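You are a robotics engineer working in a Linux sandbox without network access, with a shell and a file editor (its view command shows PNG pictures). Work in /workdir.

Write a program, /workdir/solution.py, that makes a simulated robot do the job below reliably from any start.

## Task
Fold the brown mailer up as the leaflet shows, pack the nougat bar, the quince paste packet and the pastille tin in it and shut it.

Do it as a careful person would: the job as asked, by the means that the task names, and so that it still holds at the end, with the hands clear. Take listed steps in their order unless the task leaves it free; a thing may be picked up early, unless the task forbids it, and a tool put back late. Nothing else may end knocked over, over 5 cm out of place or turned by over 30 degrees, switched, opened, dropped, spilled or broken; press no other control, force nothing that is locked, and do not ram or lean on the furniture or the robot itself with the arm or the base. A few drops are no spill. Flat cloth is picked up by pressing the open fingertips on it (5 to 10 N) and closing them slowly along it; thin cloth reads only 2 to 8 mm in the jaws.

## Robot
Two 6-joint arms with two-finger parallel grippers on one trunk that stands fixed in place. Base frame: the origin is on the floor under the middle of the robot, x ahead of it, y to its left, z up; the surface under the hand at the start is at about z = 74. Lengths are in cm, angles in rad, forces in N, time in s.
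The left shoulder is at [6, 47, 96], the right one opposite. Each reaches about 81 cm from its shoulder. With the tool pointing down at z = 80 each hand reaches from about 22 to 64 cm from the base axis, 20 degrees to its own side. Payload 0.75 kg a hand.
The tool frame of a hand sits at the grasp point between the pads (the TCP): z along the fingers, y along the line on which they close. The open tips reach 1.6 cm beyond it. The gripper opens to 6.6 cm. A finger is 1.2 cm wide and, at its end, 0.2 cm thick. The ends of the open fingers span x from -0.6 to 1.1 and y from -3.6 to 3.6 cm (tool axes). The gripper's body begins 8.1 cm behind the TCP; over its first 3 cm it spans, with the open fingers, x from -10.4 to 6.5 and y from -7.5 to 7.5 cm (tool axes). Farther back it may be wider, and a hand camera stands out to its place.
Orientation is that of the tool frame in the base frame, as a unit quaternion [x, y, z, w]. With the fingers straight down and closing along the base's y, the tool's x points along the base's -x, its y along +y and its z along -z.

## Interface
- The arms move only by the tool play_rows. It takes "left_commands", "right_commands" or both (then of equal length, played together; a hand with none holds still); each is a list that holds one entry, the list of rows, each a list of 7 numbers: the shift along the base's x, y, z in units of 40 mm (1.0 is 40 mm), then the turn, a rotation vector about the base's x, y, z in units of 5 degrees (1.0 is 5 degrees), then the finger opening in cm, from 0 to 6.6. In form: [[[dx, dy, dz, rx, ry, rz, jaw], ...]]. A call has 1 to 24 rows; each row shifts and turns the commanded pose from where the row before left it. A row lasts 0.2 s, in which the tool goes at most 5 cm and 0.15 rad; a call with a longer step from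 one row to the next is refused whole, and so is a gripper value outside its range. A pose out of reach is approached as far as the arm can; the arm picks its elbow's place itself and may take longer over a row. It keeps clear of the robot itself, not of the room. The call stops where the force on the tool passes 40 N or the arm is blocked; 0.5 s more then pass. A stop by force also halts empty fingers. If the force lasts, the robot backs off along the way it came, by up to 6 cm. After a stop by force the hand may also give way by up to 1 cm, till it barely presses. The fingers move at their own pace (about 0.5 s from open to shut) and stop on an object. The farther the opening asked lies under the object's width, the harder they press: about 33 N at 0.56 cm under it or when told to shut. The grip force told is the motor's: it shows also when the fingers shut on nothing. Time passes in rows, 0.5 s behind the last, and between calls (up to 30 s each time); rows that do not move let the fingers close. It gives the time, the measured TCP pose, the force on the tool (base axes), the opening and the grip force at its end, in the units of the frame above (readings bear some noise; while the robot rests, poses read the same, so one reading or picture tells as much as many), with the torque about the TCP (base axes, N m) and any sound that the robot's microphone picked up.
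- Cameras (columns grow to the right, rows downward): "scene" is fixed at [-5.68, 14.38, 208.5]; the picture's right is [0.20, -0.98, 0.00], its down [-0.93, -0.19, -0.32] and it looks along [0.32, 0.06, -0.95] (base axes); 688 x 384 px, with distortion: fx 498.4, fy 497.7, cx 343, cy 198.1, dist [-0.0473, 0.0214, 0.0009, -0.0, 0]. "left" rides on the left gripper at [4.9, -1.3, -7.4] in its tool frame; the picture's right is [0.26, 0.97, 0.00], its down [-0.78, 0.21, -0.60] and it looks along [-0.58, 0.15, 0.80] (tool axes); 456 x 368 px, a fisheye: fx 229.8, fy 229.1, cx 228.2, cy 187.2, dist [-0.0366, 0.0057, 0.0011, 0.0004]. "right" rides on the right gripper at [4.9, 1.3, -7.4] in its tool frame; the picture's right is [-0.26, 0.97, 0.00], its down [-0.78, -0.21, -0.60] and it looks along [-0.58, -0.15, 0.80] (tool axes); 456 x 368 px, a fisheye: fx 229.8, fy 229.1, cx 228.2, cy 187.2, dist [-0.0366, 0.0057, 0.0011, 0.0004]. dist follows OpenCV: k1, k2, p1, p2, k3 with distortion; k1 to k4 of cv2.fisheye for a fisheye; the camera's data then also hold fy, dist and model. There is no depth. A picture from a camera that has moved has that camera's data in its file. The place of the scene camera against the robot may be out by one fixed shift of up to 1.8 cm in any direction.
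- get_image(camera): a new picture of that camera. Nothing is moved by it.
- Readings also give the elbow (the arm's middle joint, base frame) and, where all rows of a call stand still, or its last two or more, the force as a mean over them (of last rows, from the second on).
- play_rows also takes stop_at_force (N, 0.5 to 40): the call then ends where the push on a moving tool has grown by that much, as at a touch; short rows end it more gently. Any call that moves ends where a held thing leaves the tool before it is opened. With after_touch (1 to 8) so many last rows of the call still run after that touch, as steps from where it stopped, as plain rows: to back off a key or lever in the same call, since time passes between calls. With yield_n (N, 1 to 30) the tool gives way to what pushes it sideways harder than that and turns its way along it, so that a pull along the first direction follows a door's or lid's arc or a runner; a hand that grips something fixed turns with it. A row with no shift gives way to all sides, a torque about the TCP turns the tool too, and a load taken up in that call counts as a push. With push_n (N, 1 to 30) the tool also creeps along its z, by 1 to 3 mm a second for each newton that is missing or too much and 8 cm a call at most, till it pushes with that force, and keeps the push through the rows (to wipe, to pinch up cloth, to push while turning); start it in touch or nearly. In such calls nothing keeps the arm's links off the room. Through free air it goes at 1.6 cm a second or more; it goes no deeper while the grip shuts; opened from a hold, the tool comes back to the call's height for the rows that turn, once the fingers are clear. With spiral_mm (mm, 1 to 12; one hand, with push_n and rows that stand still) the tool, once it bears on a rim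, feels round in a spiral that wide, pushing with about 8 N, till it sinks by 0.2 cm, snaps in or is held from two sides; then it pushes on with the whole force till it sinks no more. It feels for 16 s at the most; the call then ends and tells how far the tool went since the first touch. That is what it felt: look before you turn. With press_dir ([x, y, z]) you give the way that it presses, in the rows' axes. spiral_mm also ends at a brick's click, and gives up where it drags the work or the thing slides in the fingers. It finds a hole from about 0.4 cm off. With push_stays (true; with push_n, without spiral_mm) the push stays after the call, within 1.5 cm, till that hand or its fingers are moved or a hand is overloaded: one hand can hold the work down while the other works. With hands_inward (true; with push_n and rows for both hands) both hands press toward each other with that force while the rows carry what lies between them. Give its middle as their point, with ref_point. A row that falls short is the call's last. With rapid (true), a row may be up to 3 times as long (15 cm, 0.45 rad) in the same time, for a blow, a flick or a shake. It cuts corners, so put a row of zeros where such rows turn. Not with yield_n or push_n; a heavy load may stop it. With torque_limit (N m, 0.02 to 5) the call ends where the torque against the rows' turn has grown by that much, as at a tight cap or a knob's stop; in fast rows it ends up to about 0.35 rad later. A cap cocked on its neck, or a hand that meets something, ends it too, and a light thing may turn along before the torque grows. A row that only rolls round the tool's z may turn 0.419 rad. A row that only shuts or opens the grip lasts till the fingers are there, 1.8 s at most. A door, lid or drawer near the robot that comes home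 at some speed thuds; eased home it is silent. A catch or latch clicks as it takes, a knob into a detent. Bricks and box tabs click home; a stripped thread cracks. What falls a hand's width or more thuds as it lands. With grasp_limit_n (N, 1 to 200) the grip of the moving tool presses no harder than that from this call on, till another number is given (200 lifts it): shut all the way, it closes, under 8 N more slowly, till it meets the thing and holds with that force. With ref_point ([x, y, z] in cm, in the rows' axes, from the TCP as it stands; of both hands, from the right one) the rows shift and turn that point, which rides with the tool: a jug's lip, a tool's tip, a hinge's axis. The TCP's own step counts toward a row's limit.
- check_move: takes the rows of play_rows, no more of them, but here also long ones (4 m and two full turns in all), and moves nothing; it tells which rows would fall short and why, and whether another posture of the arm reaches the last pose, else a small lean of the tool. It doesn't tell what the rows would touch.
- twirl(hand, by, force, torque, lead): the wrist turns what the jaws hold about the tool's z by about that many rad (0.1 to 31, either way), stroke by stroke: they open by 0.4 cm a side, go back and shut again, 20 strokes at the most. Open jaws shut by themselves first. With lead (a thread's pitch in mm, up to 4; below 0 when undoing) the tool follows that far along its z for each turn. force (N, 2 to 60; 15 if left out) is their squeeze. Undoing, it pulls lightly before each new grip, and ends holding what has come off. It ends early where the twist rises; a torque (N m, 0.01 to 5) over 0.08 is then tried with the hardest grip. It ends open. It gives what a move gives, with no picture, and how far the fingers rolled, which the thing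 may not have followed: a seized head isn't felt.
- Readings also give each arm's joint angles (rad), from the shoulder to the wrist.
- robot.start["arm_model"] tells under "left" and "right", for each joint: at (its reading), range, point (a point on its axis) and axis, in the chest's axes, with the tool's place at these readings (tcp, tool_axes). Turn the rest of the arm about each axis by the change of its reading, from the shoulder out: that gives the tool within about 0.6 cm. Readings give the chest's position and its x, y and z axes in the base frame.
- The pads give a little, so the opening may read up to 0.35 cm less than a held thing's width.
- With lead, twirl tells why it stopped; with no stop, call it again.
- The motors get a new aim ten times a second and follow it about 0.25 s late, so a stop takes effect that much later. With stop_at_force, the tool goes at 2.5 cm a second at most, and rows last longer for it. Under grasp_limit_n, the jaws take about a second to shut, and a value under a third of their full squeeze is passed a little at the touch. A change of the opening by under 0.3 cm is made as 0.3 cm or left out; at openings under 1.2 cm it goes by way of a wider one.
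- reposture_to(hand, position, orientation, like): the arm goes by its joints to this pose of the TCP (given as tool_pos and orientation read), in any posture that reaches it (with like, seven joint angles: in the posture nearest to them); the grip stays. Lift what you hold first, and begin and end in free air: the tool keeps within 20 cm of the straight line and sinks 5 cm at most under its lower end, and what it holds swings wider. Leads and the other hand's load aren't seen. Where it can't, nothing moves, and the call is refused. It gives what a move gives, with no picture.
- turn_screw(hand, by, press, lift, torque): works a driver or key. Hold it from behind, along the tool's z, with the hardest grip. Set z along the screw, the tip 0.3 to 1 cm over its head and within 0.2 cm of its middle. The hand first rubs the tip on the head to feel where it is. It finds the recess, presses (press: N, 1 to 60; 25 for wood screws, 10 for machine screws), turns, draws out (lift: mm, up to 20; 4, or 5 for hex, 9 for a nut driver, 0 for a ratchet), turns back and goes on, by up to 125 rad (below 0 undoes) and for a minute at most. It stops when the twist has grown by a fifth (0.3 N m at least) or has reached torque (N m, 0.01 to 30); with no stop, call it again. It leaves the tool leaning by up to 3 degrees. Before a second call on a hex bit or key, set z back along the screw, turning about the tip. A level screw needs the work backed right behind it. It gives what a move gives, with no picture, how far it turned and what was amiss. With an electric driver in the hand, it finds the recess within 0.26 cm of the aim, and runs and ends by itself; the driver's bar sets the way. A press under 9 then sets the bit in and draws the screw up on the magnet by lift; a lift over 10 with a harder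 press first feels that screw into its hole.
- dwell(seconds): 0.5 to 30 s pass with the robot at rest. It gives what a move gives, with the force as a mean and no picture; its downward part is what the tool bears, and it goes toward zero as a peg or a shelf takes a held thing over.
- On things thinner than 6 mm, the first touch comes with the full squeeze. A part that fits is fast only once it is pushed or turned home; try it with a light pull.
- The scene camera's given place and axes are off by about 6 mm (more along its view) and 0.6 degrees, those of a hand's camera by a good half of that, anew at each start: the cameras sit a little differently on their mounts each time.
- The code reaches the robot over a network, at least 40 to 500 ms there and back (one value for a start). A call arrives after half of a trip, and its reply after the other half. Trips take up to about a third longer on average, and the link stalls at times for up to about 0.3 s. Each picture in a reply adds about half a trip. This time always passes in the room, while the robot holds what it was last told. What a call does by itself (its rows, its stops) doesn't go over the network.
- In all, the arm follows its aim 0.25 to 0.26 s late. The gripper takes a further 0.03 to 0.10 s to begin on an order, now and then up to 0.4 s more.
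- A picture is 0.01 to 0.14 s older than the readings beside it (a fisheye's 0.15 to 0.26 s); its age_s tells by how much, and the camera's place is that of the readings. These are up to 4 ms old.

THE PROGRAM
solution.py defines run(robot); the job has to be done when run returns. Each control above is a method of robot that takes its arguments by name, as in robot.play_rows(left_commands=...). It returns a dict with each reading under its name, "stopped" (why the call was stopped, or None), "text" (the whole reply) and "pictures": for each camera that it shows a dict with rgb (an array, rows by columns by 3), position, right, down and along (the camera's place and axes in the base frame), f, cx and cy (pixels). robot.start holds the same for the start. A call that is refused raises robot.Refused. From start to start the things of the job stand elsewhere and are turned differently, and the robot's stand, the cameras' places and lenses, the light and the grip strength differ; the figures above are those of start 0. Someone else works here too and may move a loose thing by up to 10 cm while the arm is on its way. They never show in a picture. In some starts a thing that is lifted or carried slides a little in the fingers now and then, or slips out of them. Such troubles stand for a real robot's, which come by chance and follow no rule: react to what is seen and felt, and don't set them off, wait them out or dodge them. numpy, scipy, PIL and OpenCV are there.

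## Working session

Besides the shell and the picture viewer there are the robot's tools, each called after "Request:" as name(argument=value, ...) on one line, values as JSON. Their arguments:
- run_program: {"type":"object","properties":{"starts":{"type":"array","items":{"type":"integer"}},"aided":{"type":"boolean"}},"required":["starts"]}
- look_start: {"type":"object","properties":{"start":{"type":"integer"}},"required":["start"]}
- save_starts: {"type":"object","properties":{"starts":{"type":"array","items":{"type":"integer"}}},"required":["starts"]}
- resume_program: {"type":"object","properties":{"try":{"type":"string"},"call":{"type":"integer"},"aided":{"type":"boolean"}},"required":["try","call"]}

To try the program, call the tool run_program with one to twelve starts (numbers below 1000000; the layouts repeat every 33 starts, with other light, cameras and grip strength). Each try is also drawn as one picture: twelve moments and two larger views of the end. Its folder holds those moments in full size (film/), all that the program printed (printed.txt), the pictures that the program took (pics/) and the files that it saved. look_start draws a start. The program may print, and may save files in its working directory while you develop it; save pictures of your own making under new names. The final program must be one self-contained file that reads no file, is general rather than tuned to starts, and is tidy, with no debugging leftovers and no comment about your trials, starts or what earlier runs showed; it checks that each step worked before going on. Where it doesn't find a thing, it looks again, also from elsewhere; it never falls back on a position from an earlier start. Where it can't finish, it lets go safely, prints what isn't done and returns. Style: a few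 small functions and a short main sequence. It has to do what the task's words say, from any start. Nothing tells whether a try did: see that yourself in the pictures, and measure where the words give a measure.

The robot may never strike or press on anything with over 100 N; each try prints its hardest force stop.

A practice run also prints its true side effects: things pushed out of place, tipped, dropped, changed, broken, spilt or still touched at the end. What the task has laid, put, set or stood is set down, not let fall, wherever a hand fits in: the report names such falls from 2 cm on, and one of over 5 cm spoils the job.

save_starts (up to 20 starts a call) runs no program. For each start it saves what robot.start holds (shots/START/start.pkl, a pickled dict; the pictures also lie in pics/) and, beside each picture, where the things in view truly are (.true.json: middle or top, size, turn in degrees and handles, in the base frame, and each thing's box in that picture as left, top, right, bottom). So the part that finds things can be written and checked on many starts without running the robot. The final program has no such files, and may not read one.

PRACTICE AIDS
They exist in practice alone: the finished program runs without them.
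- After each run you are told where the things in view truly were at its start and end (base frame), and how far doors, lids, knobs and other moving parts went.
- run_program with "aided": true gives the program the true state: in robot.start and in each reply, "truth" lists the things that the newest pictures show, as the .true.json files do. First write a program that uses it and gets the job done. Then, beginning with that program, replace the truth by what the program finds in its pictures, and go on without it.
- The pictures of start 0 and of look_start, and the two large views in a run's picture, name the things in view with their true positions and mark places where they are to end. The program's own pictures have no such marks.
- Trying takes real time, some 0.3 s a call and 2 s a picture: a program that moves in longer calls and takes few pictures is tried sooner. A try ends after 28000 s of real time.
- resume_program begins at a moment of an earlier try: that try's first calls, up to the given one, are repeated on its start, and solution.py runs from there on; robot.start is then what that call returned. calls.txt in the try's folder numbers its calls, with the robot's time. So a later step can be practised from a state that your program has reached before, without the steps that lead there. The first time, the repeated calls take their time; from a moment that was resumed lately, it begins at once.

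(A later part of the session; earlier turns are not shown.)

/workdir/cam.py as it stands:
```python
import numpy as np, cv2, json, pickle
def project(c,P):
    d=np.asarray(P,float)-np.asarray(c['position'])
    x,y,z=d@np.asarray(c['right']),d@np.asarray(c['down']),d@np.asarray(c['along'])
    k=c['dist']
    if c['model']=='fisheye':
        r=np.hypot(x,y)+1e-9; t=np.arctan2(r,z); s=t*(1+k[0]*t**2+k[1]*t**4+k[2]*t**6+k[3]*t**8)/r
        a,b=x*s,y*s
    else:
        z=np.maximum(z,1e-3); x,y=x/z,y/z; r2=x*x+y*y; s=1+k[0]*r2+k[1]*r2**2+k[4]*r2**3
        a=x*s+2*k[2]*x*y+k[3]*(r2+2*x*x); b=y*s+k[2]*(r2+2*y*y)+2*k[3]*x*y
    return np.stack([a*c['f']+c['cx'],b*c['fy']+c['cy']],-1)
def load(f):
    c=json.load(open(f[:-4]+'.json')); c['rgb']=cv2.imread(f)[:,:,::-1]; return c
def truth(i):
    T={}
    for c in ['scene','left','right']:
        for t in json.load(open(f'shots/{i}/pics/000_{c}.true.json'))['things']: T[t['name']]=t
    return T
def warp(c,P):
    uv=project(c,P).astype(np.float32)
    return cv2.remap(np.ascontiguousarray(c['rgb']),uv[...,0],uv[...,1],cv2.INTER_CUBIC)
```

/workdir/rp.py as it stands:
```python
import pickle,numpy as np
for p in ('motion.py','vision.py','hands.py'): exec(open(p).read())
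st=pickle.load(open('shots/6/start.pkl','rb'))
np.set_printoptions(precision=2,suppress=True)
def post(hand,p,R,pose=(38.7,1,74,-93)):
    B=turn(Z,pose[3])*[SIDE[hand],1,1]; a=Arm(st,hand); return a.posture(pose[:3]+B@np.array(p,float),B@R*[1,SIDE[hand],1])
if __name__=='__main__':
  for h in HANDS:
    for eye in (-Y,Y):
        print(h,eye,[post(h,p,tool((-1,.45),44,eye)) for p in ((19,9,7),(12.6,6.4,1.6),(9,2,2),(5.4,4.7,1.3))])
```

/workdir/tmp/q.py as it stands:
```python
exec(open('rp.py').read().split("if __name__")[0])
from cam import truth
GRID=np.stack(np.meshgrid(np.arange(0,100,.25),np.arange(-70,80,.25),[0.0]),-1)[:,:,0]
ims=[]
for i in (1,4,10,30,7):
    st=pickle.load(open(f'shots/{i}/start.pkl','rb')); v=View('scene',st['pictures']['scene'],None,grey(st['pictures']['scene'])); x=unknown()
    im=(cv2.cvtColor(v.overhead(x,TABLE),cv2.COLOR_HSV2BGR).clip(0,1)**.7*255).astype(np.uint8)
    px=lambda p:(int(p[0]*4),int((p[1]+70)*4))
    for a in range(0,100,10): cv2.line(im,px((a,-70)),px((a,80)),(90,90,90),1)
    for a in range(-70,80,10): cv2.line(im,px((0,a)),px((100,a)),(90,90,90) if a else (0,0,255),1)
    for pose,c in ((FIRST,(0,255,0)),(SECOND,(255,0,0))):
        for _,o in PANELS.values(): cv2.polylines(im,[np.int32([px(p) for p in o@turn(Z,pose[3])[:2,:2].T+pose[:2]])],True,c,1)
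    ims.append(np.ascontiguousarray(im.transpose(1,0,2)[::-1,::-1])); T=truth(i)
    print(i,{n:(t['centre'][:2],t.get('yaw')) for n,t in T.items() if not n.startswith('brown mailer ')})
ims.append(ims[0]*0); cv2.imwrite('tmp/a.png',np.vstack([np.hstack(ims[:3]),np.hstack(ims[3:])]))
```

View /workdir/tmp/a.png

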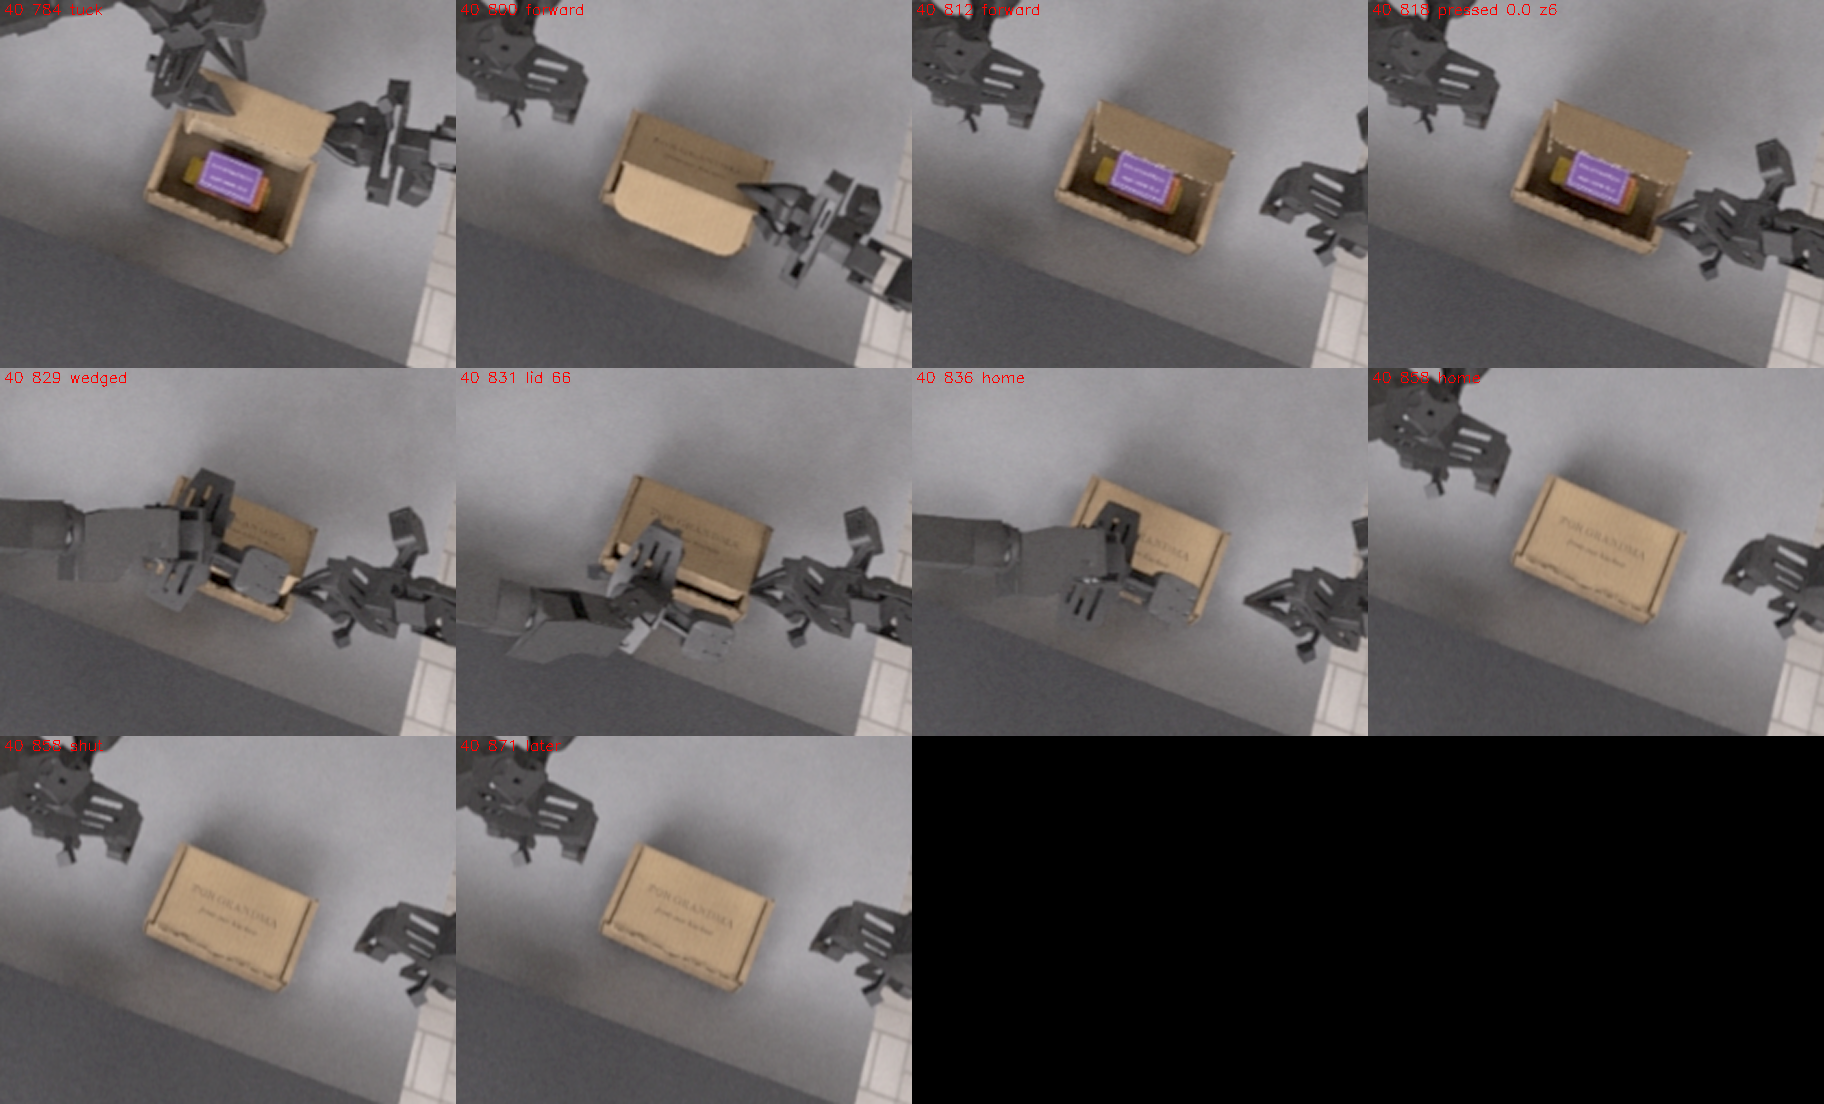

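```bash
cd /workdir; python - < tmp/q.py
```

```text
1 {'brown mailer': ([29.4, -6.3], -148.0), 'nougat bar': ([44.1, 13.2], -145.0), 'quince paste packet': ([31.8, -39.4], -62.0), 'pastille tin': ([55.1, -9.8], -98.0)}
4 {'brown mailer': ([31.5, -9.8], -142.0), 'nougat bar': ([50.2, 17.8], -140.0), 'quince paste packet': ([30.5, -42.0], -97.0), 'pastille tin': ([63.2, 7.7], -126.0)}
10 {'brown mailer': ([30.1, -4.1], -130.0), 'nougat bar': ([61.1, -6.2], 155.0), 'quince paste packet': ([25.0, -41.6], 110.0), 'pastille tin': ([56.1, 4.8], 66.0)}
30 {'brown mailer': ([31.2, -11.0], -159.0), 'nougat bar': ([62.9, 7.6], 20.0), 'quince paste packet': ([24.8, -42.6], -121.0), 'pastille tin': ([58.4, -13.0], 37.0)}
7 {'brown mailer': ([29.0, 13.3], -61.0), 'nougat bar': ([36.5, 42.9], -31.0), 'quince paste packet': ([35.9, -23.2], 156.0), 'pastille tin': ([35.1, 57.7], 106.0)}
```

View /workdir/tmp/a.png

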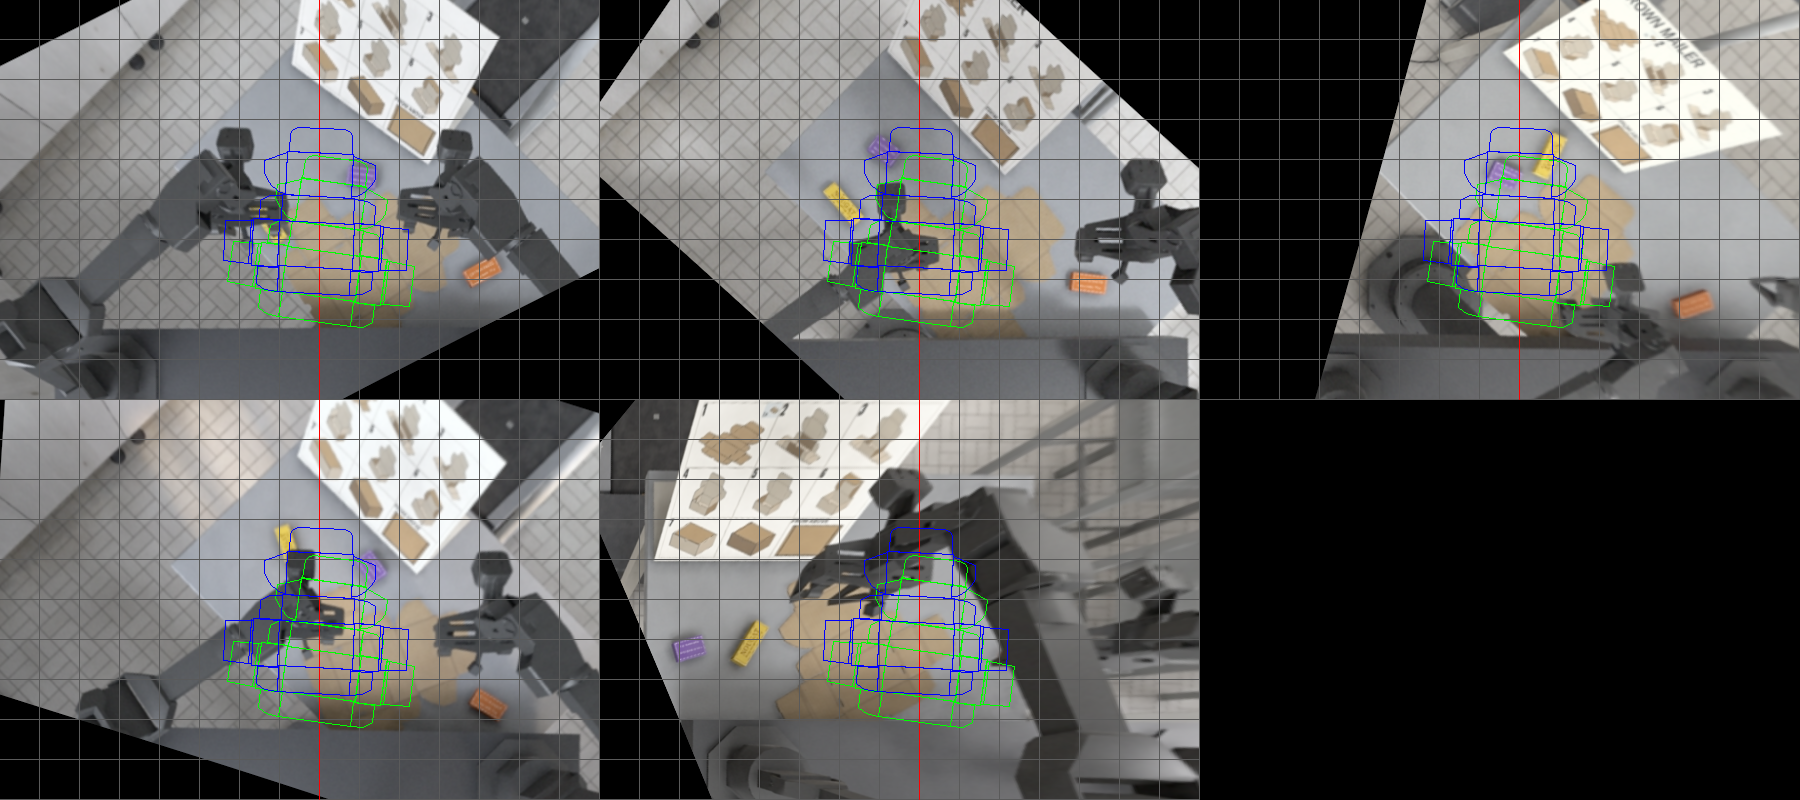

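```bash
cd /workdir; for s in 26 39 61; do cut -c1-230 runs/030_start$s/log.txt | tail -12; echo; done; cut -c1-150 runs/030_start65/log.txt | grep -v "look\|dragged\|touch\|shut"| tail -48
```

```text
== place 0 0
calib [-0.55 -0.55 -0.   -0.66] [ 1.09 -0.27  0.06  0.58 -0.51 -0.91] [-0.16 -0.55  1.18 -1.37  1.58  2.52]
  good quince paste packet right [ 23.64 -23.74  74.45] 165.96376037597656 (array([ 23.59, -23.62,   0.  ]), 165.96376037597656, np.float64(0.308176422119141)) [24.2, -23.4, 74.8] -14.0 [-0.55 -0.55 -0.   -0.66]
gripped 0.06 r  
FAILED the quince paste packet is not in the fingers
failed r e [-0.4  0.2 -0.1]  
time 33.0

== place 0 0
calib [ 0.53  0.07  0.   -0.22] [ 1.49  0.33 -0.55 -4.04 -1.63  3.15] [-0.88  0.77 -1.29  0.55  1.98 -0.76]
  good quince paste packet right [ 25.1  -17.2   74.45] 45.0 (array([ 24.78, -17.08,   0.  ]), 43.45184326171875, np.float64(0.4072299957275396)) [24.4, -17.4, 74.8] -137.0 [ 0.53  0.07  0.   -0.22]
gripped 4.4 r  
FAILED a move was stopped: stopped in row 7 (right hand): the held thing left the tool; the commanded pose is now the measured one
failed r  
time 35.7

== place 0 0
calib [ 0.18  0.09 -0.    0.65] [-1.19 -0.01 -0.12  1.97  0.31  2.46] [ 0.98 -0.55  0.41 -1.93 -1.9   0.87]
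  good quince paste packet right [ 29.4  -18.3   74.45] 135.0 (array([ 27.72, -19.61,   0.  ]), 40.91438674926758, np.float64(0.3249313354492198)) [27.1, -19.7, 74.8] 41.0 [ 0.18  0.09 -0.    0.65]
  good quince paste packet right [ 27.72 -19.61  74.45] 40.91438674926758 (array([ 27.62, -19.71,   0.  ]), 40.91438674926758, np.float64(0.3852725982666021)) [27.1, -19.7, 74.8] 41.0 [ 0.18  0.09 -0.    0.65]
gripped 4.39 r  
set [47.9, -23.3, 74.8] [ 48.5 -23.   74. ] r  
  drag 1.08 {'left': (14, 0), 'right': (14, 0)}
TEXT ["right hand out of reach, approached as far as the arm can: row 20 (row 20: the arm would meet the robot's body; short by 0.6 cm and 0.0 rad)"]
FAILED a move was stopped: out of reach
failed r  
time 80.2

  good quince paste packet right [ 40.   -16.8   74.45] 90.0 (array([ 40.1, -16.4,   0. ]), 90.0, np.float64(0.29999999999999893)) [39.1, -16.5, 74.8]
gripped 4.45 r e [ 0.1 -0.5 -0.1]  
set [47.0, -22.7, 74.8] [ 48.5 -23.   74. ] r e [ 0.2 -0.4  0.2]  
  drag 1.08 {'left': (14, 0), 'right': (14, 0)}
  drag 1.08 {'left': (14, 0), 'right': (14, 0)}
calib [ 0.91 -0.15  0.    0.13] [-0.01 -0.2   0.17  0.36 -2.96 -0.61] [-0.28  0.46 -0.33 -1.62 -1.21 -1.7 ]
  drag 1.08 {'left': (14, 0), 'right': (14, 0)}
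== sides 67 105
  crease left inner (4, 18)
   top jaw 4.08 out -3.00 z 3.28 F [ 9. -7.  5.] box[ 0.3  0.4 -0. ] 
off l  Li=4
  crease left inner (6, 21)
   top jaw 6.02 out -2.03 z 4.55 F [14. -9. 23.]  Li=48
off l  Li=20
  crease right inner (4, 18)
   top jaw 6.02 out -2.28 z 4.59 F [16. -6. 21.]  Ri=46
off r  Ri=19
  crease right wing (4, 18)
   top jaw 5.41 out -1.33 z 3.40 F [ 19. -10.  21.]  Rw=38
off r F [-9. 13. -2.]  Rw=14
== crease 117 185
  drag 1.08 {'left': (14, 0), 'right': (14, 0)}
  drag 1.08 {'left': (14, 0), 'right': (14, 0)}
  crease front (12, 26, 0.8)
   top jaw 5.98 out -2.23 z 4.35 F [ 15. -14.  28.] box[-1.3  0.   0.4] F=41
off r e [-0.5  0.5  0.1]  F=16
== front 145 226
hold l F [-12.  16.  18.]  
front 95 r e [-0.1 -0.4 -0.5] F [14. -9.  3.]  F=90
front max 152 r e [-0.4 -0.7  0.4] F [ 1. -8. 15.]  Rfe=-23 F=145 Lfe=-23
dwelt r e [-0.3 -0.6  0.1]  Rfe=-30 Lfe=-30
out r  Rfe=-14 F=88 Lfe=-14
== back 161 264
hold l F [-20.  16.  23.]  F=80
under r F [  9. -15.   3.]  Rw=28
pinch r  B=4 Rw=39
back max r e [-0.1 -0.4  0.4] box[ 0.3 -0.1  4.9] B=133 Rw=-19 lid=-82
dwelt r e [-0.2 -0.6  0.1] box[ 0.3 -0.1  4.9] lid=-86
out r e [0.2 0.1 0.4]  B=72 Rw=-2 lid=-44
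== rears 186 315
hold l F [-5.  7. 20.]  
ear r box[-0.  -0.5  0.1] Rbe=167 B=68
TEXT ["right hand out of reach, approached as far as the arm can: row 1 (row 1: the arm would meet the robot's body; short by 0.8 cm and 0.017 rad)"]
  STOP None
ear r F [12.  3. 16.] box[-0.  -0.5  0.1] Ri=14 Rbe=87
FAILED a move was stopped: stopped in row 5 (right hand): the force on the tool passed its limit at 60 N (the readings are from after the stop); the c
failed r box[-0.5 -1.1  0.1] F=67
time 339.3
```

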